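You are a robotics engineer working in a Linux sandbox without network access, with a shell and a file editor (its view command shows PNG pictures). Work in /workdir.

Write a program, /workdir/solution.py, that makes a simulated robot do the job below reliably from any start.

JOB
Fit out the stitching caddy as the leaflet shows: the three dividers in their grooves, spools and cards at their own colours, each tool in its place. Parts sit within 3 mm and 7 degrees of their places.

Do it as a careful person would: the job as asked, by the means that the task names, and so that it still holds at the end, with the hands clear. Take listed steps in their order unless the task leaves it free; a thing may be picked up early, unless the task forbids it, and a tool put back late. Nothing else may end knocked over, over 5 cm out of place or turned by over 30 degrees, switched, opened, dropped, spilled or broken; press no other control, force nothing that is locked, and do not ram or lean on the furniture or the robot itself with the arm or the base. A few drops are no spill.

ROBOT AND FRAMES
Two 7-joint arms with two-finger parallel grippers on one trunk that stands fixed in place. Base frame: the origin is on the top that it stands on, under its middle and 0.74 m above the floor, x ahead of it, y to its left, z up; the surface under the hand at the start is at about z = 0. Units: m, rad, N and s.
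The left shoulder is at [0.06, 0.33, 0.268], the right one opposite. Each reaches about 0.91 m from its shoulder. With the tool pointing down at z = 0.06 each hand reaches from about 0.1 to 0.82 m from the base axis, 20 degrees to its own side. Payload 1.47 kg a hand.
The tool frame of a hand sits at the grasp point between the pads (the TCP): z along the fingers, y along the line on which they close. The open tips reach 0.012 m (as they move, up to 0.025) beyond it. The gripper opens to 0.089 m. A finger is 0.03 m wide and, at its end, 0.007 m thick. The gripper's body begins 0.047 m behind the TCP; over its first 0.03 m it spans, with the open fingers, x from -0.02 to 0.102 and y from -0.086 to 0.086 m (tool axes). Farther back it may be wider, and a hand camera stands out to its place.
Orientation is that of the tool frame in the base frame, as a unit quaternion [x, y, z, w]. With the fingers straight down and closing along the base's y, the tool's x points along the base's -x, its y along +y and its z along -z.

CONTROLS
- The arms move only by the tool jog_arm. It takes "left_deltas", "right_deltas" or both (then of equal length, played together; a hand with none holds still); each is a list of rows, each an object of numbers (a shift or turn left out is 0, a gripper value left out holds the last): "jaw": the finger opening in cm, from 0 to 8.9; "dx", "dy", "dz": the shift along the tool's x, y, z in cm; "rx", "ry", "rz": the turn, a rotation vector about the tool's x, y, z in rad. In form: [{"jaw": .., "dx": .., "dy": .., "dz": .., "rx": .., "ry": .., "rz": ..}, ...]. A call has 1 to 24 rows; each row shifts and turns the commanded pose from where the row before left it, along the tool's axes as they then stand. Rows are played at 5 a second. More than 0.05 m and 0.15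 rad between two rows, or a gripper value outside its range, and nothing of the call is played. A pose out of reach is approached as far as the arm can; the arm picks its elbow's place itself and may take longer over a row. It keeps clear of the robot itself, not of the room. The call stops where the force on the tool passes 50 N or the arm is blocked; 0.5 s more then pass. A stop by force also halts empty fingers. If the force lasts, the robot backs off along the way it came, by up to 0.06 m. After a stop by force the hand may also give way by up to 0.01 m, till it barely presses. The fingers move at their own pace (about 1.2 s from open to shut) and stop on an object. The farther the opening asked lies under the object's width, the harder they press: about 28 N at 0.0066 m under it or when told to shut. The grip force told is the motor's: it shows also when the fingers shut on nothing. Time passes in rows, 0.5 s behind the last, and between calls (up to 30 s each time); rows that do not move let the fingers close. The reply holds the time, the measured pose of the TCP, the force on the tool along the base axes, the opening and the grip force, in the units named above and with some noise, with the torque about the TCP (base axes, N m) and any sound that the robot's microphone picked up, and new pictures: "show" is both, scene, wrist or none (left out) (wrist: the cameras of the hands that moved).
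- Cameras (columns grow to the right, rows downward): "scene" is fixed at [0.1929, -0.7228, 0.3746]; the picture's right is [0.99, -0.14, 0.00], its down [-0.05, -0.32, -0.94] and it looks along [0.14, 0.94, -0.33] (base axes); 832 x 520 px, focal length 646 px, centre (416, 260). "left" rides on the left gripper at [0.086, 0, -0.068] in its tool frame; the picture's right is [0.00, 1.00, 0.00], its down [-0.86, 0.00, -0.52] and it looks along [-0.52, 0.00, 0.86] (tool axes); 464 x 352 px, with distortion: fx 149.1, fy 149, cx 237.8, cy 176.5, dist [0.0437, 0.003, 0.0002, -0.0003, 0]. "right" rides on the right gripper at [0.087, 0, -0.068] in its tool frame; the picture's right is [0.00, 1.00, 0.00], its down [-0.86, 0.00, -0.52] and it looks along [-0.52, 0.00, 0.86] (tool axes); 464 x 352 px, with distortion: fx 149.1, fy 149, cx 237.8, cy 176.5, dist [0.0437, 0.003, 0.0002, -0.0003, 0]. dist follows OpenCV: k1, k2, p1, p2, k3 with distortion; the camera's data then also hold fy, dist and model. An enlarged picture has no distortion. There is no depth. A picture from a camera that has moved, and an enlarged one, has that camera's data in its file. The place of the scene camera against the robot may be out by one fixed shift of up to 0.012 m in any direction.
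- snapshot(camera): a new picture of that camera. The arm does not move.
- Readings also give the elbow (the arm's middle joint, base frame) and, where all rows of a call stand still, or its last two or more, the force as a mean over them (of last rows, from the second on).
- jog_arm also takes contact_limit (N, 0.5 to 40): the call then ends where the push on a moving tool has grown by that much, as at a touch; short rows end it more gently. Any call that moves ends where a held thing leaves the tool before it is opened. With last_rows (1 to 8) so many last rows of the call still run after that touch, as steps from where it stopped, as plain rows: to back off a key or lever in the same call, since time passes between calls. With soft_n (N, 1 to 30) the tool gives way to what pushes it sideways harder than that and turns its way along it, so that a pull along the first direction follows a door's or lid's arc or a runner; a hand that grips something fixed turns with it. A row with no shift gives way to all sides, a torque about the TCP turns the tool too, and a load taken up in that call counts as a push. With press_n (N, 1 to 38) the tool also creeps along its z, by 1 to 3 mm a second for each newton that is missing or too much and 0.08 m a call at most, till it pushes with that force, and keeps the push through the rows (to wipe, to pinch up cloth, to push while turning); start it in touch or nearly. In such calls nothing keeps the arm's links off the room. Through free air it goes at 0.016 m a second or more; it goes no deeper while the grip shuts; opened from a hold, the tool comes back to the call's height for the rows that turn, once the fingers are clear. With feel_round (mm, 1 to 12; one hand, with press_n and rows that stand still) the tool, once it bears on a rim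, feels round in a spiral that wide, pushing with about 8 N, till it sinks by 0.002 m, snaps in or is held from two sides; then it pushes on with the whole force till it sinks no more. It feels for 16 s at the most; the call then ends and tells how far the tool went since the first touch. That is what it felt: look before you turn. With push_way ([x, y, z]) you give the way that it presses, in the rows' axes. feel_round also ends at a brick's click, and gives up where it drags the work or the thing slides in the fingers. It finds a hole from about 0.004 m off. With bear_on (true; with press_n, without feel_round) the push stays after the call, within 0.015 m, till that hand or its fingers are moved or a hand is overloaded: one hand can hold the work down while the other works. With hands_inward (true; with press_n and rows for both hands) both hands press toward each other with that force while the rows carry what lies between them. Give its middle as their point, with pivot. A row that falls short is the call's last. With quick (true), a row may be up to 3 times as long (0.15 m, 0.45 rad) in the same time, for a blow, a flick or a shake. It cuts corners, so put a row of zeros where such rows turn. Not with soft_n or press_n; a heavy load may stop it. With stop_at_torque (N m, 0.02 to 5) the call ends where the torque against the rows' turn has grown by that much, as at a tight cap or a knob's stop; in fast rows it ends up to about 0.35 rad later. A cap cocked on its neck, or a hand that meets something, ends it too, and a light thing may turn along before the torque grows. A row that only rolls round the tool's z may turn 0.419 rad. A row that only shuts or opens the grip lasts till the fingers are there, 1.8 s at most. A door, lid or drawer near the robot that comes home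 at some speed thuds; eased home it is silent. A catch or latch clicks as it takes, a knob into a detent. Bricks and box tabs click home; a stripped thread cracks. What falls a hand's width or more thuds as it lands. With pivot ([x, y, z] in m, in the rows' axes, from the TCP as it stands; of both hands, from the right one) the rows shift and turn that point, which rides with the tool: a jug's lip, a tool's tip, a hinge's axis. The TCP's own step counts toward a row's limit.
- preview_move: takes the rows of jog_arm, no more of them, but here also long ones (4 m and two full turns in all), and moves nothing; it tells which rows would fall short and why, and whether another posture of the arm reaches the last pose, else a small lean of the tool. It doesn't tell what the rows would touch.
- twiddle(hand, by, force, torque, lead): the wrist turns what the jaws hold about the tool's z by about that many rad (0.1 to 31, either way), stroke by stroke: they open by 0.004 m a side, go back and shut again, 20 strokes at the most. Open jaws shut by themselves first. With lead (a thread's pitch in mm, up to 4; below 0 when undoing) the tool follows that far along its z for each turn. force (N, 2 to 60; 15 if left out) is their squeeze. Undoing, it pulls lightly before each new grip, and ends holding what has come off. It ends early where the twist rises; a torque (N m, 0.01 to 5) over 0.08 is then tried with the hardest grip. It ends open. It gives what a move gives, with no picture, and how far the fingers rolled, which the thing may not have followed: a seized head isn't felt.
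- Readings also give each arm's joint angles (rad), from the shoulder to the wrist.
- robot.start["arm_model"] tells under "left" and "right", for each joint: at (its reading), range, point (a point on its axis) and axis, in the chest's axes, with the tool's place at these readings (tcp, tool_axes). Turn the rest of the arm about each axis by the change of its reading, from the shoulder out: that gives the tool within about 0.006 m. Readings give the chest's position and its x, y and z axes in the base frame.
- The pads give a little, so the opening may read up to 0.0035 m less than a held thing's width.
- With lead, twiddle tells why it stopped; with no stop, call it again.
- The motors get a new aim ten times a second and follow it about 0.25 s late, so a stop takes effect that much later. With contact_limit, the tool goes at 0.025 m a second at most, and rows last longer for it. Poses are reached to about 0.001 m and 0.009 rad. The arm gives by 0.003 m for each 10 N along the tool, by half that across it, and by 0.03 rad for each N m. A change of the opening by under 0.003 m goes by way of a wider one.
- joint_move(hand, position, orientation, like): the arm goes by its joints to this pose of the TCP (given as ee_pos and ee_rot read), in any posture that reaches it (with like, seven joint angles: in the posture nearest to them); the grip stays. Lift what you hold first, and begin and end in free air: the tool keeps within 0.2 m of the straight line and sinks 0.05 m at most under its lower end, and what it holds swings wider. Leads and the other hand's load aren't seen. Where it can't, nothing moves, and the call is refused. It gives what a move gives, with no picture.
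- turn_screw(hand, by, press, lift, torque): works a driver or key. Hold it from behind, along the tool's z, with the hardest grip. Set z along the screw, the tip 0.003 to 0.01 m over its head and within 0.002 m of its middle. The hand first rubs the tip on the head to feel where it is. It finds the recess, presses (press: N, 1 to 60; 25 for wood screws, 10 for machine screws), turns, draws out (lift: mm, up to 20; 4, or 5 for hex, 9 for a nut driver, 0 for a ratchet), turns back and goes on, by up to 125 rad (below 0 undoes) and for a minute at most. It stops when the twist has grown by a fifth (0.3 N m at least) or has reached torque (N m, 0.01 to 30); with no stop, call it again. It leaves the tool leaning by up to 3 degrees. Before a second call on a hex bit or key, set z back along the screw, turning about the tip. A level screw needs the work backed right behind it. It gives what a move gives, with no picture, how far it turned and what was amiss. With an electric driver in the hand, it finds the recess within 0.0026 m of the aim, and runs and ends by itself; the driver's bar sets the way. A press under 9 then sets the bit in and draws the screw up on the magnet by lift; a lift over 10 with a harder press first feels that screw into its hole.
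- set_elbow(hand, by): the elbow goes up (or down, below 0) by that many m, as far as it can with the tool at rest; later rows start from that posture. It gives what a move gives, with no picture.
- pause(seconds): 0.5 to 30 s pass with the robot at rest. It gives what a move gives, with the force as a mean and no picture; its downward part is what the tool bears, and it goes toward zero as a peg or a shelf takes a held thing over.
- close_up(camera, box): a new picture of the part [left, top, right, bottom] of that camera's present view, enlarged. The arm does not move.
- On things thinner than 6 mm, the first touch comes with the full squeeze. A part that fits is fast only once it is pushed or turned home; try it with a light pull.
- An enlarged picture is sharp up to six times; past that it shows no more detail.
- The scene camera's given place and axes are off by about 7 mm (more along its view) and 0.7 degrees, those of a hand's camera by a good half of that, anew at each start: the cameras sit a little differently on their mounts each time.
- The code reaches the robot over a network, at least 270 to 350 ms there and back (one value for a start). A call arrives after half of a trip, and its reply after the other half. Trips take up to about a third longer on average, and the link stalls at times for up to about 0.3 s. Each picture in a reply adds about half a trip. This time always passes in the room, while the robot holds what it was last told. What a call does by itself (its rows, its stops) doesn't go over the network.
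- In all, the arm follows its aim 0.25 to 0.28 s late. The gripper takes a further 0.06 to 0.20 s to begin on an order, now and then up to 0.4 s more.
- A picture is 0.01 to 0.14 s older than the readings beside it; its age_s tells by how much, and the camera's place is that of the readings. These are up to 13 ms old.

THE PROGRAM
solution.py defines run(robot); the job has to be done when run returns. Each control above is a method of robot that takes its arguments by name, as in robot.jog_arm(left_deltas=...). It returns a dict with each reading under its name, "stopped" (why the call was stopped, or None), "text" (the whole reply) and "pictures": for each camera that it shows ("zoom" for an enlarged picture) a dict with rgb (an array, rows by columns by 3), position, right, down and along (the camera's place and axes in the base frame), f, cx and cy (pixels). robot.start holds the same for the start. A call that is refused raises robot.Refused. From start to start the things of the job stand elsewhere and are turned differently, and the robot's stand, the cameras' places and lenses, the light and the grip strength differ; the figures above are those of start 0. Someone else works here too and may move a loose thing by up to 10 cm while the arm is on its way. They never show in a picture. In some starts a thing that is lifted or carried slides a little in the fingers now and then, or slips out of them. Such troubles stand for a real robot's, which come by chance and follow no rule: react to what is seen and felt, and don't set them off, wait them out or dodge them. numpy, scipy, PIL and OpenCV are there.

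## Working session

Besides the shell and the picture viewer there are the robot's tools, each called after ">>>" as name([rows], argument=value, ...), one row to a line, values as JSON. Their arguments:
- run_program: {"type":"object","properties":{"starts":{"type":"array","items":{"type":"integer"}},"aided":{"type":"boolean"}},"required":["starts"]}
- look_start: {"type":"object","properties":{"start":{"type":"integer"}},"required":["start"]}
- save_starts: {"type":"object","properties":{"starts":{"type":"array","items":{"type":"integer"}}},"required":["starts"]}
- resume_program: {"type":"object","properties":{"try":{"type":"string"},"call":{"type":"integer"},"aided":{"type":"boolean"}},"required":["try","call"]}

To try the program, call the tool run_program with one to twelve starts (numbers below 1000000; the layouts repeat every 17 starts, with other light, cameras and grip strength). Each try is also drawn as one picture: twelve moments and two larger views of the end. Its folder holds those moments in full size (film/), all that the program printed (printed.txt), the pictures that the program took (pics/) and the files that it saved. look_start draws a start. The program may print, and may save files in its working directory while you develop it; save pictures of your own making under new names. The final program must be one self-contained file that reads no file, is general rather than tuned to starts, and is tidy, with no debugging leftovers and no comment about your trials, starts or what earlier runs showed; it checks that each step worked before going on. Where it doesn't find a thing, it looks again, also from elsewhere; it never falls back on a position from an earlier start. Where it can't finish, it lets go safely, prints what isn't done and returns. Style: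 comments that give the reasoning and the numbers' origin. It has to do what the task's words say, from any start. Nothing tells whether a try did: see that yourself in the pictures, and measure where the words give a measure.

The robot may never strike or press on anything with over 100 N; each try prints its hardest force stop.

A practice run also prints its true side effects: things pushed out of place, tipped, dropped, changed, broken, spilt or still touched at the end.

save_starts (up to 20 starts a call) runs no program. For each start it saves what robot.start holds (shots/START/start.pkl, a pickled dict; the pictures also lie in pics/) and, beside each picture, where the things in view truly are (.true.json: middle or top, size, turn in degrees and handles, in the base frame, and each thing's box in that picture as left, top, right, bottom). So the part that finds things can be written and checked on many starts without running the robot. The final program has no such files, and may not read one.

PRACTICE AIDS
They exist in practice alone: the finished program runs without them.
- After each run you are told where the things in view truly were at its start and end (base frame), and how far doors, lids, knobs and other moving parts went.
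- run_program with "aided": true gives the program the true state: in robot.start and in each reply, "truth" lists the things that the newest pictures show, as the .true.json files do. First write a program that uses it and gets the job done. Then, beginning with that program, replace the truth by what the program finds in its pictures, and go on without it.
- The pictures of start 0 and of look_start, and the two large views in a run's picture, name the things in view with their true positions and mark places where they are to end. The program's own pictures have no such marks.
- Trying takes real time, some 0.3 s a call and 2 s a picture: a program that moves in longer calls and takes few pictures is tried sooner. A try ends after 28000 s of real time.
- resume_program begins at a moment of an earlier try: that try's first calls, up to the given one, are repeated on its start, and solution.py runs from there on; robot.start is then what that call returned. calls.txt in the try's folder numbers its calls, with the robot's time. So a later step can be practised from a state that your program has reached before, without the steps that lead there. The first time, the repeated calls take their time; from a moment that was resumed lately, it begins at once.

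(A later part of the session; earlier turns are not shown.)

View /workdir/dev/a.png

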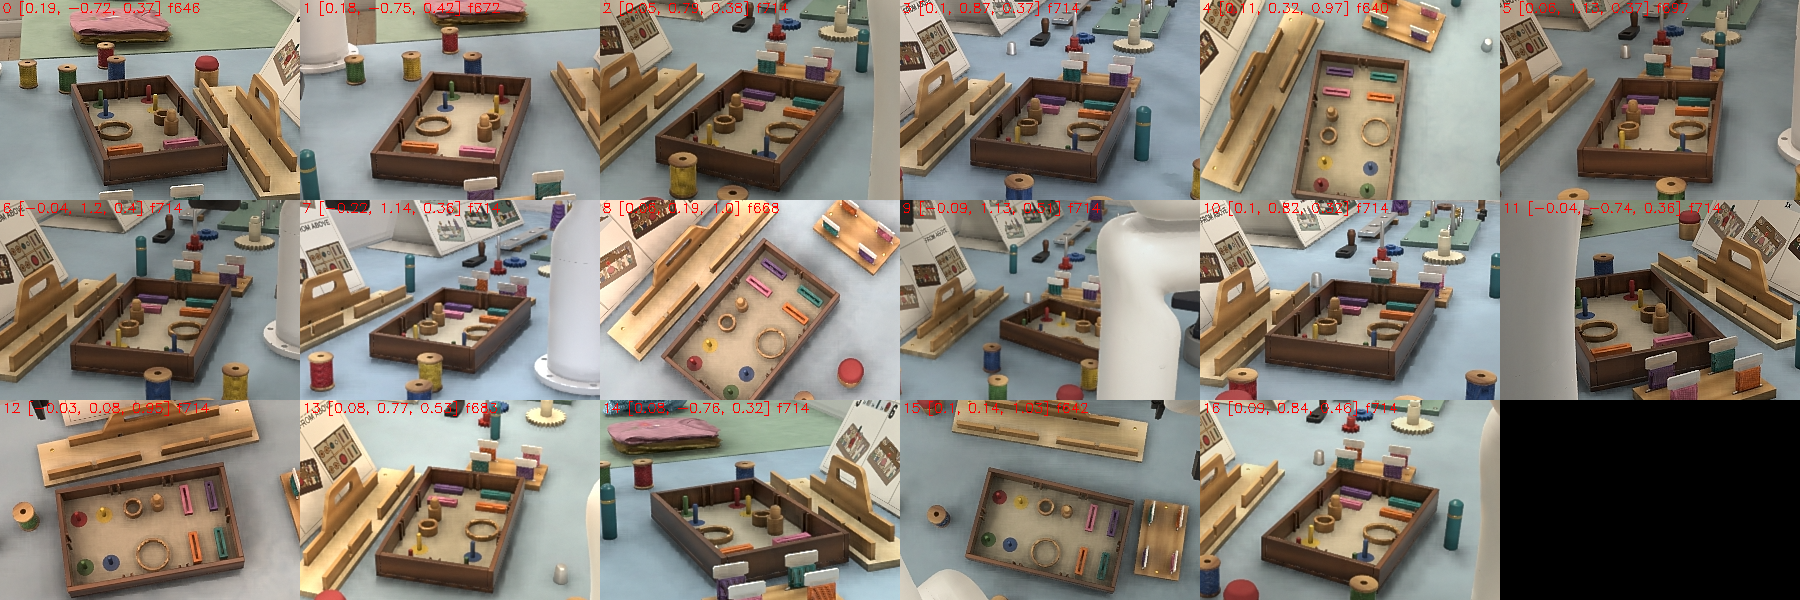

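```bash
cd /workdir; wc -l src/*.py dev/*.py; cat src/10_geometry.py src/20_shape.py
```

```text
    63 src/10_geometry.py
   212 src/20_shape.py
   154 src/30_things.py
    33 src/35_gripper.py
   179 src/40_views.py
   128 src/50_search.py
   204 src/60_hand.py
   195 src/70_scene.py
   253 src/80_job.py
    19 dev/ba1.py
    47 dev/base0.py
    13 dev/cal1.py
    31 dev/cal2.py
    37 dev/collect.py
    18 dev/exp_lat.py
    65 dev/fitdims.py
    70 dev/hooks.py
    33 dev/lib.py
    22 dev/m2.py
    15 dev/m3.py
    12 dev/m4.py
    44 dev/m5.py
    33 dev/m_caddy.py
    11 dev/m_caddy2.py
     9 dev/mont.py
     8 dev/ov.py
    17 dev/replay.py
  1404 dev/solution_010.py
    11 dev/stat1.py
    40 dev/stat2.py
    20 dev/stat3.py
    17 dev/stat4.py
    19 dev/sumlog.py
    12 dev/t2.py
    10 dev/t3.py
    13 dev/t4.py
    20 dev/t_held.py
    14 dev/t_lat.py
    12 dev/t_plan.py
    10 dev/t_sc.py
    22 dev/t_search.py
    50 dev/t_shape.py
     8 dev/v1.py
    10 dev/v2.py
  3617 total
import collections
import functools
import itertools
import math

import cv2
import numpy as np
from scipy.optimize import least_squares
from scipy.spatial import ConvexHull, cKDTree
from scipy.spatial.transform import Rotation

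MM = 1e-3
UP = np.array([0.0, 0.0, 1.0])


# ---------------------------------------------------------------------------
# Poses are 4 x 4 matrices, in metres.
# ---------------------------------------------------------------------------

def pose(position=(0, 0, 0), axes=None):
    matrix = np.eye(4)
    matrix[:3, 3] = position
    if axes is not None:
        matrix[:3, :3] = axes
    return matrix


def turn(vector):
    return Rotation.from_rotvec(vector).as_matrix()


def upright(x, y, yaw=0.0, z=0.0):
    return pose((x, y, z), turn(UP * yaw))


def nudge(six):
    """The pose of a shift (first three numbers) and a rotation vector."""
    return pose(six[:3], turn(six[3:]))


def inverse(matrix):
    return pose(-matrix[:3, :3].T @ matrix[:3, 3], matrix[:3, :3].T)


def carry(matrix, points):
    return np.asarray(points) @ matrix[:3, :3].T + matrix[:3, 3]


def rotation_of(matrix):
    return Rotation.from_matrix(matrix[:3, :3]).as_rotvec()


def yaw_of(matrix):
    return math.atan2(matrix[1, 0], matrix[0, 0])


def unit(vector):
    vector = np.asarray(vector, float)
    return vector / (np.linalg.norm(vector, axis=-1, keepdims=True) + 1e-12)


def wrap(angle):
    return (angle + math.pi) % (2 * math.pi) - math.pi


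# ---------------------------------------------------------------------------
# Shapes. One description of a thing serves for its edges in a picture, for
# what it hides, and for keeping the hand clear of it.
# ---------------------------------------------------------------------------

class Shape:
    """A union of prisms and turned bodies. Sizes are given in mm."""

    EDGE_STEP = 2.0       # mm between the points that are tried on an edge
    MAX_FACES = 14        # a twelve-sided drum with its two lids

    def __init__(self):
        self.planes = np.zeros((0, self.MAX_FACES, 4))   # convex pieces
        self.colours = []                                # one name a piece
        self.balls = np.zeros((0, 4))                    # and a ball round it
        self.corners = np.zeros((0, 3))
        self.edge_rows = np.zeros((0, 13))   # point, tangent, two normals, always shown
        self.cones = []

    def piece(self, corners, colour):
        corners = np.asarray(corners, float) * MM
        faces = ConvexHull(corners).equations
        faces = faces[np.unique(faces.round(5) + 0.0, axis=0, return_index=True)[1]]
        padded = np.resize(faces, (self.MAX_FACES, 4))
        self.planes = np.concatenate([self.planes, padded[None]])
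        self.colours.append(colour)
        middle = (corners.min(0) + corners.max(0)) / 2
        self.balls = np.vstack([self.balls, [*middle, np.linalg.norm(corners - middle, axis=1).max()]])
        self.corners = np.vstack([self.corners, corners])
        return self

    def add_edge(self, points, tangents, normal_a, normal_b, marked):
        columns = [np.asarray(points) * MM, tangents, normal_a, normal_b]
        rows = np.hstack([np.broadcast_to(c, (len(points), 3)) for c in columns]
                         + [np.full((len(points), 1), float(marked))])
        self.edge_rows = np.vstack([self.edge_rows, rows])

    def line(self, a, b, normal_a, normal_b):
        a, b = np.array(a, float), np.array(b, float)
        # A short edge, as at a board's end, may be all that tells one direction: it gets more points.
        length = np.linalg.norm(b - a)
        count = round(max(length / self.EDGE_STEP, min(length * 1.2, 7)) + 0.013)
        share = (np.arange(count)[:, None] + 0.5) / count
        self.add_edge(a + share * (b - a), unit(b - a), normal_a, normal_b, True)

    def box(self, xs, ys, zs, colour, edges=True):
        spans = [sorted(xs), sorted(ys), sorted(zs)]
        self.piece(list(itertools.product(*spans)), colour)
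        if edges:
            axes = np.eye(3)
            for along in range(3):
                u, v = (along + 1) % 3, (along + 2) % 3
                for i, j in itertools.product((0, 1), repeat=2):
                    foot = axes[u] * spans[u][i] + axes[v] * spans[v][j]
                    self.line(foot + axes[along] * spans[along][0], foot + axes[along] * spans[along][1],
                              axes[u] * (2 * i - 1), axes[v] * (2 * j - 1))
        return self

    def outline(self, corners, thickness):
        """The edges of a board in the x-z plane, with its wood on the left of the way round."""
        sides = list(zip(corners, corners[1:] + corners[:1]))
        normals = [unit([b[1] - a[1], 0, a[0] - b[0]]) for a, b in sides]
        half = thickness / 2
        for k, (a, b) in enumerate(sides):
            for sign in (-1, 1):
                self.line((a[0], sign * half, a[1]), (b[0], sign * half, b[1]), normals[k], (0, sign, 0))
            if normals[k] @ normals[k - 1] < 0.8:
                self.line((a[0], -half, a[1]), (a[0], half, a[1]), normals[k], normals[k - 1])
        return self

    def slab(self, corners, thickness, colour):
        """A convex piece of such a board."""
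        return self.piece([(x, s * thickness / 2, z) for x, z in corners for s in (-1, 1)], colour)

    def lathe(self, x, y, profile, bore=0.0):
        """A turned body: (radius, height, colour of the stretch below) from the foot up."""
        centre = np.array([x, y, 0.0])

        def circle(radius, height, angles):
            return centre + np.stack([radius * np.cos(angles), radius * np.sin(angles),
                                      np.full(len(angles), float(height))], 1)

        twelve = np.arange(13) * math.pi / 6
        for (r0, z0, _), (r1, z1, colour) in zip(profile, profile[1:]):
            if z1 > z0 and bore:
                for k in range(12):
                    self.piece(np.vstack([circle(r, z, twelve[k:k + 2]) for r, z in
                                          ((r0, z0), (r1, z1), (bore * 1.04, z0), (bore * 1.04, z1))]), colour)
            elif z1 > z0:
                self.piece(np.vstack([circle(r0, z0, twelve[:12]), circle(r1, z1, twelve[:12])]), colour)
        foot, head = profile[0], profile[-1]
        path = [(bore, foot[1], foot[2])] + list(profile) + [(bore, head[1], head[2])]
        if bore:
            path.append((bore, foot[1], head[2]))
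        normals = [unit([b[1] - a[1], a[0] - b[0]]) for a, b in zip(path, path[1:])]
        for k in range(1, len(path) - 1):
            radius, height, colour = path[k]
            count = max(12, round(2 * math.pi * radius / self.EDGE_STEP + 0.013))
            angles = np.arange(count) * 2 * math.pi / count
            outward = np.stack([np.cos(angles), np.sin(angles), np.zeros(count)], 1)
            below, above = (outward * n[0] + UP * n[1] for n in normals[k - 1:k + 1])
            marked = normals[k - 1] @ normals[k] < 0.5 or colour != path[k + 1][2]
            self.add_edge(circle(radius, height, angles), np.cross(UP, outward), below, above, marked)
        self.cones += [(centre * MM, a[0] * MM, a[1] * MM, b[0] * MM, b[1] * MM)
                       for a, b in zip(profile, profile[1:]) if b[1] - a[1] > 1.0]
        return self

    def all_edges(self, eye):
        """Edge points, their tangents, and which of them face an eye (all in the shape's frame)."""
        rows = self.edge_rows
        sight = unit(eye - rows[:, :3])
        a, b = (sight * rows[:, 6:9]).sum(1), (sight * rows[:, 9:12]).sum(1)
        shown = np.where(rows[:, 12] > 0, np.maximum(a, b) > 0, a * b < 0)
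        points, tangents, shown = [rows[:, :3]], [rows[:, 3:6]], [shown]
        for centre, r0, z0, r1, z1 in self.cones:
            # The sight grazes a cone where its normal stands square to the sight.
            offset = eye - centre
            cosine = (r0 + (offset[2] - z0) * (r1 - r0) / (z1 - z0)) / (math.hypot(*offset[:2]) + 1e-9)
            count = max(1, round((z1 - z0) / MM / self.EDGE_STEP * 1.5 + 0.013))
            share = (np.arange(count)[:, None] + 0.5) / count
            for sign in (-1, 1):
                angle = math.atan2(offset[1], offset[0]) + sign * math.acos(np.clip(cosine, -1, 1))
                outward = np.array([math.cos(angle), math.sin(angle), 0])
                low, high = centre + outward * r0 + UP * z0, centre + outward * r1 + UP * z1
                points.append(low + share * (high - low))
                tangents.append(np.tile(unit(high - low), (count, 1)))
                shown.append(np.full(count, abs(cosine) < 0.95))
        return np.vstack(points), np.vstack(tangents), np.concatenate(shown)

    def entry(self, eye, points):
        """Where the sight from an eye to each point first enters the shape (1 is at the
        point, infinity is never), and through which piece."""
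        sights = (points - eye).astype(np.float32)
        # Only a sight that meets the ball round a piece can meet the piece.
        to_balls = (self.balls[:, :3] - eye).astype(np.float32)
        nearest = unit(sights).astype(np.float32) @ to_balls.T
        rays, pieces = np.nonzero((to_balls ** 2).sum(1) - nearest ** 2 < self.balls[:, 3] ** 2)
        heights = (self.planes[..., :3] @ eye + self.planes[..., 3])[pieces]
        rates = np.einsum("nfk,nk->nf", self.planes[pieces, :, :3], sights[rays])
        cross = -heights / np.where(np.abs(rates) < 1e-9, 1e-9, rates)
        enter = np.where(rates <= -1e-9, cross, 0).max(1)
        met = enter < np.where(rates > -1e-9, cross, np.inf).min(1)
        table = np.full(nearest.shape, np.inf, np.float32)
        table[rays[met], pieces[met]] = enter[met]
        return table.min(1), table.argmin(1)

    def distance(self, points):
        """How far points are outside the shape; near a corner it tells a little too little."""
        heights = points @ self.planes[..., :3].reshape(-1, 3).T + self.planes[..., 3].ravel()
        return heights.reshape(len(points), -1, self.MAX_FACES).max(2).min(1)

    def surface(self):
        """Points all over the outside, their normals and their colours, found by casting rays."""
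        chance = np.random.default_rng(0)
        low, high = self.corners.min(0), self.corners.max(0)
        points, pieces = [], []
        for eye in unit(chance.normal(size=(60, 3))):
            aims = chance.uniform(low, high, (150, 3))
            share, piece = self.entry(eye, aims)
            met = np.isfinite(share)
            points.append(eye + (aims[met] - eye) * share[met, None])
            pieces.append(piece[met])
        points, pieces = np.vstack(points), np.concatenate(pieces)
        planes = self.planes[pieces]
        face = (np.einsum("nfk,nk->nf", planes[..., :3], points) + planes[..., 3]).argmax(1)
        order = chance.permutation(len(points))
        return points[order], planes[order, face[order], :3], np.array(self.colours)[pieces[order]]

    def swatches(self):
        """For each colour: a few points that bear it, with their normals, and as many points
        4 mm outside, with the ways out to them. A small mark gets more than its share."""
        points, normals, colours = self.surface
        names, counts = np.unique(colours, return_counts=True)
        shares = np.sqrt(counts) / np.sqrt(counts).sum()
        around = np.random.default_rng(0).uniform(points.min(0) - 0.015, points.max(0) + 0.015, (4000, 3))
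        gap, nearest = cKDTree(points).query(around)
        ways = unit(around - points[nearest])
        halo = points[nearest] + ways * 0.004
        hull = ConvexHull(self.corners).equations
        outside = (gap > 0.008) & ((halo @ hull[:, :3].T + hull[:, 3]).max(1) > 0.001)
        result = {}
        for name, share in zip(names, shares):
            count = round(share * (90 + 20 * len(names)))
            on = np.flatnonzero(colours == name)[:count]
            off = np.flatnonzero((colours[nearest] == name) & outside)[:count]
            result[name] = points[on], normals[on], halo[off], ways[off]
        return result

    def cloud(self):
        """Points on the edges and faces, to keep the hand clear of."""
        return np.vstack([self.edge_rows[:, :3], self.surface[0][:400]])

    @property
    def middle(self):
        return (self.corners.min(0) + self.corners.max(0)) / 2

    @property
    def size(self):
        return np.ptp(self.corners, axis=0).max()


class Body:
    """Something with a pose that pictures can tell: a thing, or a camera on its mount."""

    def __init__(self, shape=None, where=None):
        self.shape = shape
        self.pose = where
```

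```bash
cd /workdir; cat src/30_things.py src/35_gripper.py
```

```text
# ---------------------------------------------------------------------------
# The kit, in mm, as measured in enlarged pictures. Each part has its origin in
# the middle of its foot and z up; a flat part lies in its x-z plane. The caddy
# has x along its length, from the spools to the cards.
# ---------------------------------------------------------------------------

FLOOR = 8.0           # top of the caddy's felt
RIM = 35.8            # top of its walls
ROW = 36.0            # the two rows of places lie this far to either side
GROOVE = 38.0         # the short dividers stand this far from the middle
PEGS = {"blue": (-59, -ROW), "green": (-95, -ROW), "yellow": (-59, ROW), "red": (-95, ROW)}
SLOTS = {"teal": (95, -ROW), "orange": (59, -ROW), "purple": (95, ROW), "pink": (59, ROW)}
RING, CUP, POST = (0, -ROW), (-17, ROW), (18, ROW)
SIDES = (-1, 1)


def caddy_shape():
    shape = Shape()
    long, wide, long_in, wide_in = 119.65, 74.65, 113.2, 68.2
    shape.box((-long_in, long_in), (-wide_in, wide_in), (0, FLOOR), "felt", edges=False)
    for s in SIDES:
        shape.box((-long, long), (s * wide_in, s * wide), (0, RIM), "walnut", edges=False)
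        shape.box((s * long_in, s * long), (-wide, wide), (0, RIM), "walnut", edges=False)
        for x, y, z, out in ((long, wide, RIM, s), (long_in, wide_in, RIM, -s), (long_in, wide_in, FLOOR, -s)):
            shape.line((-x, s * y, z), (x, s * y, z), UP, (0, out, 0))
            shape.line((s * x, -y, z), (s * x, y, z), UP, (out, 0, 0))
        for k in SIDES:
            shape.box((s * long_in, s * (long_in - 4)), (k * 3.5, k * 7.45), (FLOOR, RIM), "walnut")
            for x in (-GROOVE, GROOVE):
                shape.box((x + k * 3.5, x + k * 7.45), (s * wide_in, s * (wide_in - 4)), (FLOOR, RIM), "walnut")
    for colour, (x, y) in PEGS.items():
        shape.lathe(x, y, [(11.9, FLOOR, colour), (11.9, FLOOR + 0.2, colour)])
        shape.lathe(x, y, [(3.1, FLOOR, colour), (3.1, 30.25, colour), (2.15, 32, colour)])
    for colour, (x, y) in SLOTS.items():
        top = 16.6
        for s in SIDES:
            shape.box((x + s * 1.6, x + s * 5.85), (y - 21.9, y + 21.9), (FLOOR, top), colour, edges=False)
            shape.box((x - 5.85, x + 5.85), (y + s * 17.8, y + s * 21.9), (FLOOR, top), colour, edges=False)
            for dx, dy, z, out in ((5.85, 21.9, FLOOR, s), (5.85, 21.9, top, s), (1.6, 17.8, top, -s)):
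                shape.line((x + s * dx, y - dy, z), (x + s * dx, y + dy, z), UP, (out, 0, 0))
                shape.line((x - dx, y + s * dy, z), (x + dx, y + s * dy, z), UP, (0, out, 0))
    shape.lathe(*RING, [(23.25, FLOOR, "oak"), (23.25, 15.2, "oak")], bore=19.7)
    shape.lathe(*CUP, [(13.3, FLOOR, "oak"), (13.3, 21.2, "oak")], bore=9.55)
    shape.lathe(*POST, [(r, z, "oak") for r, z in ((9.4, FLOOR), (9.4, 28), (6.1, 28), (6.1, 38.2), (5, 40.2))])
    return shape


def spool_shape(colour):
    return Shape().lathe(0, 0, [(14, 0, "beech"), (14.9, 0.9, "beech"), (14.9, 3, "beech"), (13.5, 4.9, "beech"),
                                (13.5, 34.9, colour), (14.9, 36.8, "beech"), (14.9, 38.9, "beech"),
                                (14, 39.8, "oak")], bore=4.1)


def pincushion_shape():
    return Shape().lathe(0, 0, [(17.5, 0, "oak"), (18.9, 1.4, "oak"), (18.9, 28, "oak"), (17.85, 29.4, "oak"),
                                (19.2, 35.6, "velvet"), (15.7, 43.5, "velvet"), (13.2, 45.8, "velvet"),
                                (3, 48, "velvet")])


def needle_case_shape():
    return Shape().lathe(0, 0, [(8.0, 0, "enamel"), (8.87, 1.5, "enamel"), (8.87, 46, "enamel"), (8.87, 49, "brass"),
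                                (8.87, 62, "enamel"), (6.9, 65, "enamel"), (2, 67, "enamel")])


def thimble_shape():
    return Shape().lathe(0, 0, [(r, z, "steel") for r, z in ((9.7, 0), (9.7, 1.8), (8.95, 2.5), (7.63, 19), (5.7, 21.6))])


def mirrored(half):
    """A whole outline from its right half, which runs from the foot to the top."""
    return half + [(-x, z) for x, z in reversed(half)]


def card_shape(colour):
    shape = Shape().box((-13.5, 13.5), (-3.6, 3.6), (13, 34.3), colour)
    for half in ([(17, 0), (17, 11), (14, 11.8)], [(14, 34.3), (17, 35.2), (17, 44.2), (15.5, 45.7)]):
        shape.slab(mirrored(half), 2.1, "white").outline(mirrored(half), 2.1)
    return shape


def short_divider_shape():
    shape = Shape().outline([(-67.3, 0), (67.3, 0), (67.3, 28), (5.35, 28), (3.6, 26.25), (3.6, 13.7),
                             (-3.6, 13.7), (-3.6, 26.25), (-5.35, 28), (-67.3, 28)], 5.9)
    for xs, zs in (((-67.3, 67.3), (0, 13.7)), ((-67.3, -3.6), (13.7, 28)), ((3.6, 67.3), (13.7, 28))):
        shape.box(xs, (-2.95, 2.95), zs, "oak", edges=False)
    return shape


def handle_divider_shape():
    shape = Shape()
    shape.outline(mirrored([(34.5, 0), (34.5, 14.4), (41.5, 14.4), (41.5, 0), (112.4, 0), (112.4, 28), (62, 28),
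                            (43, 69), (40.7, 72.8), (34.6, 75.5)]), 5.9)
    shape.outline(mirrored([(23, 61.4), (28, 56.9), (28, 48.4), (23, 43.9)]), 5.9)
    for half in ([(34.5, 0), (34.5, 14.4)], [(112.4, 14.4), (112.4, 28)], [(62, 28), (54.6, 43.9)],
                 [(46.5, 61.4), (40.7, 72.8), (34.6, 75.5)]):
        shape.slab(mirrored(half), 5.9, "oak")
    for s in SIDES:
        shape.slab([(s * 28, 43.9), (s * 54.6, 43.9), (s * 46.5, 61.4), (s * 28, 61.4)], 5.9, "oak")
        shape.box((s * 41.5, s * 112.4), (-2.95, 2.95), (0, 14.4), "oak", edges=False)
    return shape


def rack_shape(length, width, height, colour):
    return Shape().box((-length / 2, length / 2), (-width / 2, width / 2), (0, height), colour)


class Thing(Body):
    """key is the colour to look for; after a turn by period about its z it looks the same (0: round)."""

    def __init__(self, name, shape, key, period):
        super().__init__(shape)
        self.name, self.key, self.period = name, key, period
        self.lost = True      # then its pose, if it has one, is only where it was last seen

    @property
    def middle(self):
        return carry(self.pose, self.shape.middle)

    @property
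    def cloud(self):
        return carry(self.pose, self.shape.cloud)


class Part(Thing):
    """place: x, y, z and turn of its seat in the caddy. entry: height of the rim that its foot
    meets first, and play: how far it may be off there along its x and y. The pads take it at the
    height hold, where it is width wide."""

    def __init__(self, name, shape, key, period, place, entry, play, hold, width):
        super().__init__(name, shape, key, period)
        x, y, z, yaw = place
        self.seat = upright(x * MM, y * MM, yaw, z * MM)
        self.entry, self.hold, self.width = (entry - z) * MM, hold * MM, width * MM
        self.play = np.array(play) * MM
        self.seated = False


def parts_in_order():
    """The leaflet's steps: short dividers, spools, cards, tools, and the handle divider last."""
    flat, across = math.pi, math.pi / 2
    parts = [Part("short divider", short_divider_shape(), "oak", flat,
                  (s * GROOVE, 0, FLOOR, across), RIM, (0.9, 0.55), 22, 5.9) for s in SIDES]
    # The pads stay above the caddy's walls on a spool, and above the floss on a card.
    parts += [Part(f"{colour} spool", spool_shape(colour), colour, 0,
                   (*xy, FLOOR, 0), 32, (1.1, 1.1), 37, 29.8) for colour, xy in PEGS.items()]
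    parts += [Part(f"{colour} card", card_shape(colour), colour, flat,
                   (*xy, FLOOR, across), 16.6, (0.8, 0.55), 44, 2.1) for colour, xy in SLOTS.items()]
    return parts + [
        Part("thimble", thimble_shape(), "steel", 0, (*POST, 28, 0), 40.2, (1.5, 1.5), 13, 17.6),
        Part("needle case", needle_case_shape(), "enamel", 0, (*CUP, FLOOR, 0), 21.2, (0.8, 0.8), 54, 17.7),
        Part("pincushion", pincushion_shape(), "velvet", 0, (*RING, FLOOR, 0), 15.2, (0.8, 0.8), 28, 38),
        Part("handle divider", handle_divider_shape(), "oak", flat, (0, 0, FLOOR, 0), RIM, (0.8, 0.55), 64, 5.9)]


# ---------------------------------------------------------------------------
# The gripper, in mm along the tool's axes: the sizes that are given, and what
# each hand's camera shows of its own fingers and of the other hand.
# ---------------------------------------------------------------------------

WIDE_OPEN = 0.089
# Where a hand's camera is said to sit. The camera's place in a picture is steadier
# than the reading of the tool's pose, so the tool's pose is taken from it.
CAMERA_SEAT = pose((0.0865, 0, -0.068), np.array([[0, 1, 0], [-0.8556, 0, -0.5176], [-0.5176, 0, 0.8556]]).T)


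def tip_depth(opening):
    """How far the fingertips reach beyond the TCP: the fingers swing on 55 mm links."""
    return (math.sqrt(55 ** 2 - (opening / MM / 2 - 9) ** 2) - 29.9) * MM


@functools.cache
def gripper_shape(opening_mm, whole=True):
    """The whole hand, or only what its own camera sees of it."""
    shape = Shape()
    pad, tip = opening_mm / 2, tip_depth(opening_mm * MM) / MM
    for s in SIDES:
        shape.box((-15, 15), (s * pad, s * (pad + 7)), (tip - 40, tip), "black")
        shape.box((-9, 9), (s * (pad + 7), s * (pad + 14)), (tip - 40, tip - 11), "black", edges=False)
        link = [(pad + 2, tip - 38), (pad + 18, tip - 38), (55 + opening_mm * 0.42, -42), (pad * 0.5, -55)]
        shape.piece([(x, s * y, z) for x in (-13, 13) for y, z in link], "black")
    shape.box((-27, 27), (-55, 55), (-80, -47), "white", edges=False)
    if whole:
        shape.box((-58, 50), (-55, 55), (-260, -80), "white", edges=False)
        shape.box((27, 104), (-18, 18), (-110, -62), "black", edges=False)
    return shape
```

```bash
cd /workdir; cat src/40_views.py
```

```text
# ---------------------------------------------------------------------------
# Pictures, and fitting the edges of a shape to them.
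# ---------------------------------------------------------------------------

# The tones of the colours (see View.tone), less that of the table in the same camera.
COLOURS = {
    "table": (0, 0, 0), "felt": (0.17, -0.20, -0.11), "walnut": (0.38, -0.29, -0.91),
    "oak": (0.33, -0.42, -0.30), "beech": (0.31, -0.36, -0.13), "birch": (0.22, -0.28, 0.03),
    "pine": (0.34, -0.46, -0.16), "red": (0.95, -0.05, -1.0), "yellow": (0.29, -0.85, -0.50),
    "green": (-0.17, -0.48, -0.95), "blue": (-0.14, 0.29, -0.90), "teal": (-0.48, -0.10, -0.82),
    "orange": (0.70, -0.66, -0.65), "purple": (0.38, 0.33, -0.75), "pink": (0.64, 0.09, -0.40),
    "velvet": (0.88, -0.05, -0.59), "enamel": (-0.42, 0.0, -0.82), "brass": (0.2, -0.5, -0.5),
    "steel": (0.06, -0.03, -0.15), "white": (0.14, -0.11, -0.03),
}


class View:
    """An enlarged picture (these have no distortion), with the fingers as they stood in it."""

    # Brightness and two colour differences: an edge may show in any of them.
    CHANNELS = np.array([[0.33, 0.34, 0.33], [1, -1, 0], [0.5, 0.5, -1]], np.float32)

    def __init__(self, picture, camera, fingers=None):
        left, _, right = np.linalg.svd(np.stack([picture[k] for k in ("right", "down", "along")], 1))
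        self.told = pose(picture["position"], left @ right)
        self.camera = camera
        self.fingers = fingers
        self.focal = picture["f"]
        self.centre = np.array([picture["cx"], picture["cy"]]) - 0.5   # told from the pixel's corner
        self.rgb = np.asarray(picture["rgb"])
        self.size = np.array(self.rgb.shape[1::-1])
        self.maps = {}

    @property
    def pose(self):
        return self.told @ self.camera.pose

    def channels(self):
        return cv2.GaussianBlur(self.rgb.astype(np.float32), (0, 0), 0.7) @ self.CHANNELS.T

    def tone(self):
        """log(red / green), log(blue / green) and log(brightness); the 8 calms the grain in the dark."""
        logs = np.log(cv2.GaussianBlur(self.rgb.astype(np.float32), (0, 0), 1.0) + 8)
        return logs @ np.array([[1, -1, 0], [0, -1, 1], [1 / 3] * 3], np.float32).T

    def clear(self):
        """1 where the hand's own fingers are not in the picture."""
        mask = np.ones(self.rgb.shape[:2], np.uint8)
        for corners in self.fingers.shape.corners.reshape(-1, 8, 3):
            pixels = self.project(carry(self.fingers.pose, corners))[0]
            cv2.fillConvexPoly(mask, cv2.convexHull(pixels.round().astype(np.int32)), 0)
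        return cv2.erode(mask, np.ones((5, 5), np.uint8))

    def likeness(self, colour):
        """From 0 to 255: how like that colour each pixel is."""
        if colour not in self.maps:
            red, blue, light = cv2.split(self.tone - self.camera.table)
            mean_red, mean_blue, mean_light = COLOURS[colour]
            strength, hue = math.hypot(mean_red, mean_blue), math.atan2(mean_blue, mean_red)
            # Shade and sheen change how strong a colour looks by a quarter, but hardly its hue.
            along = (red * math.cos(hue) + blue * math.sin(hue) - strength) / (0.018 + 0.22 * strength)
            across = (blue * math.cos(hue) - red * math.sin(hue)) / (0.018 + 0.06 * strength)
            off = along ** 2 + across ** 2 + ((light - mean_light) / 0.4) ** 2
            result = 255 / (1 + (off / 4) ** 2)
            if colour != "table":
                result *= 1 - self.likeness("table") / np.float32(255)
            self.maps[colour] = result.astype(np.uint8)
        return self.maps[colour]

    def rays(self, pixels):
        return np.column_stack([(pixels - self.centre) / self.focal, np.ones(len(pixels))]) @ self.pose[:3, :3].T

    def pixels(self, local):
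        """The pixels of points in the camera's frame, and which of them are in the picture."""
        depth = np.maximum(local[..., 2:], 0.01)
        pixels = local[..., :2] / depth * self.focal + self.centre
        return pixels, (local[..., 2] > 0.01) & ((pixels > 3) & (pixels < self.size - 4)).all(-1)

    def project(self, points):
        return self.pixels(carry(inverse(self.pose), points))

    def hidden(self, points, bodies):
        """Which points lie behind the fingers or behind one of these bodies."""
        eye = self.pose[:3, 3]
        short_of_point = 1 - 0.6 * MM / np.linalg.norm(points - eye, axis=1)
        result = np.zeros(len(points), bool)
        for body in list(bodies) + ([self.fingers] if self.fingers else []):
            into = inverse(body.pose)
            result |= body.shape.entry(carry(into, eye), carry(into, points))[0] < short_of_point
        return result

    def in_shade(self, points):
        """Which points lie between nearly shut pads, where it is too dark to see an edge."""
        _, half_gap, tip = np.abs(self.fingers.shape.corners[3])
        x, y, z = carry(inverse(self.fingers.pose), points).T
        return (half_gap < 0.004) & (np.abs(x + 0.002) < 0.016) & (np.abs(y) < 0.006) & (z < tip + 0.003)

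    def nearest_edges(self, pixels, normals, reach):
        """How far along each normal the best edge lies, in pixels, and its strength."""
        steps = np.arange(-reach - 1.5, reach + 1.51, 0.5)
        along = normals[:, ::-1] * (-1, 1)
        profile = 0
        for offset in (-1.5, 0, 1.5):
            at = (pixels[:, None] + normals[:, None] * steps[:, None] + along[:, None] * offset).astype(np.float32)
            profile = profile + cv2.remap(self.channels, at[..., 0], at[..., 1], cv2.INTER_LINEAR,
                                          borderMode=cv2.BORDER_REPLICATE) / 3
        slope = np.linalg.norm(profile[:, 2:] - profile[:, :-2], axis=2)
        before, middle, after, steps = slope[:, :-2], slope[:, 1:-1], slope[:, 2:], steps[2:-2]
        merit = np.where((middle >= after) & (middle > before), middle * np.exp(-0.72 * (steps / reach) ** 2), 0)
        best = merit.argmax(1)
        a, b, c = (m[np.arange(len(best)), best] for m in (before, middle, after))
        return steps[best] + 0.25 * (a - c) / np.minimum(a - 2 * b + c, -1e-6), b * (merit.max(1) > 0)


def edge_terms(view, body, others, reach):
    """For each edge point in sight: the miss in pixels, a weight, and how the miss changes
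    with the poses of the body and of the camera."""
    to_camera = inverse(view.pose) @ body.pose
    points, tangents, shown = body.shape.all_edges(inverse(to_camera)[:3, 3])
    local = carry(to_camera, points)
    pixels, inside = view.pixels(local)
    keep = np.flatnonzero(shown & inside)
    placed = carry(body.pose, points[keep])
    keep = keep[~view.hidden(placed, {body, *others}) & ~view.in_shade(placed)]
    if not len(keep):
        return np.zeros(0), np.zeros(0), np.zeros((0, 6)), np.zeros((0, 6))
    points, local, pixels = points[keep], local[keep], pixels[keep]
    along = unit(view.pixels(local + tangents[keep] @ to_camera[:3, :3].T * 1e-4)[0] - pixels)
    normals = along[:, ::-1] * (-1, 1)
    miss, strength = view.nearest_edges(pixels, normals, max(1.5, reach * view.focal / np.median(local[:, 2])))
    depth = local[:, 2:]
    rate = np.hstack([normals, -(normals * local[:, :2]).sum(1, keepdims=True) / depth]) * view.focal / depth
    own = rate @ to_camera[:3, :3]
    # Grain alone makes slopes of up to some 4 grey levels a pixel; 20 is a plain edge.
    weight = np.where(strength > 4, np.minimum(strength / 20, 1), 0)
    return miss, weight, np.hstack([own, np.cross(points, own)]), -np.hstack([rate, np.cross(local, rate)])


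def fit(views, bodies, doubts, reaches, others=()):
    """Move bodies and cameras till the edges of the bodies lie on those in the pictures.

    doubts gives, for all that may move, how far it may be off: three shifts and three
    turns in its own axes. reaches (mm) tell how far to look for an edge, round by round.
    Returns the share of the edge points in sight that have met their edge, each counted by
    how much of the pose hangs on it."""
    movers = list(doubts)
    stiffness = 1 / np.maximum(np.concatenate([doubts[m] for m in movers]), 1e-7) ** 2
    total = np.zeros(len(stiffness))
    for reach in reaches:
        misses, weights, rates, scales = [], [], [], []
        for view, body in itertools.product(views, bodies):
            miss, weight, by_body, by_camera = edge_terms(view, body, [*bodies, *others], reach * MM)
            misses.append(miss)
            weights.append(weight)
            scales.append(np.linalg.norm(by_body[:, :3], axis=1))
            rates.append(np.hstack([by_body * (m is body) + by_camera * (m is view.camera) for m in movers]))
        miss, weight, rate = np.concatenate(misses), np.concatenate(weights), np.vstack(rates)
        if np.count_nonzero(weight) < 8:
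            return 0.0
        step = np.zeros(len(total))
        for _ in range(10):
            left = miss - rate @ step
            # While the reach is long, a point that is far from its edge still has a say.
            spread = max(0.3, 1.5 * np.median(np.abs(left[weight > 0])), 1.2 * (reach - reaches[-1]))
            # Neighbouring points err alike, so each counts as if it were good to 3 spreads.
            trust = weight / (1 + (left / spread) ** 2) / (3 * spread) ** 2
            step = np.linalg.solve((rate.T * trust) @ rate + np.diag(stiffness),
                                   (rate.T * trust) @ miss - stiffness * total)
        total += step
        for mover, six in zip(movers, step.reshape(-1, 6)):
            mover.pose = mover.pose @ nudge(six)
    met = (weight > 0) & (np.abs(miss - rate @ step) < np.maximum(1.2, 0.25 * MM * np.concatenate(scales)))
    leverage = (rate * np.linalg.solve(rate.T @ rate + np.diag(stiffness), rate.T).T).sum(1)
    return float(np.average(met, weights=leverage + leverage.mean() / 2))
```

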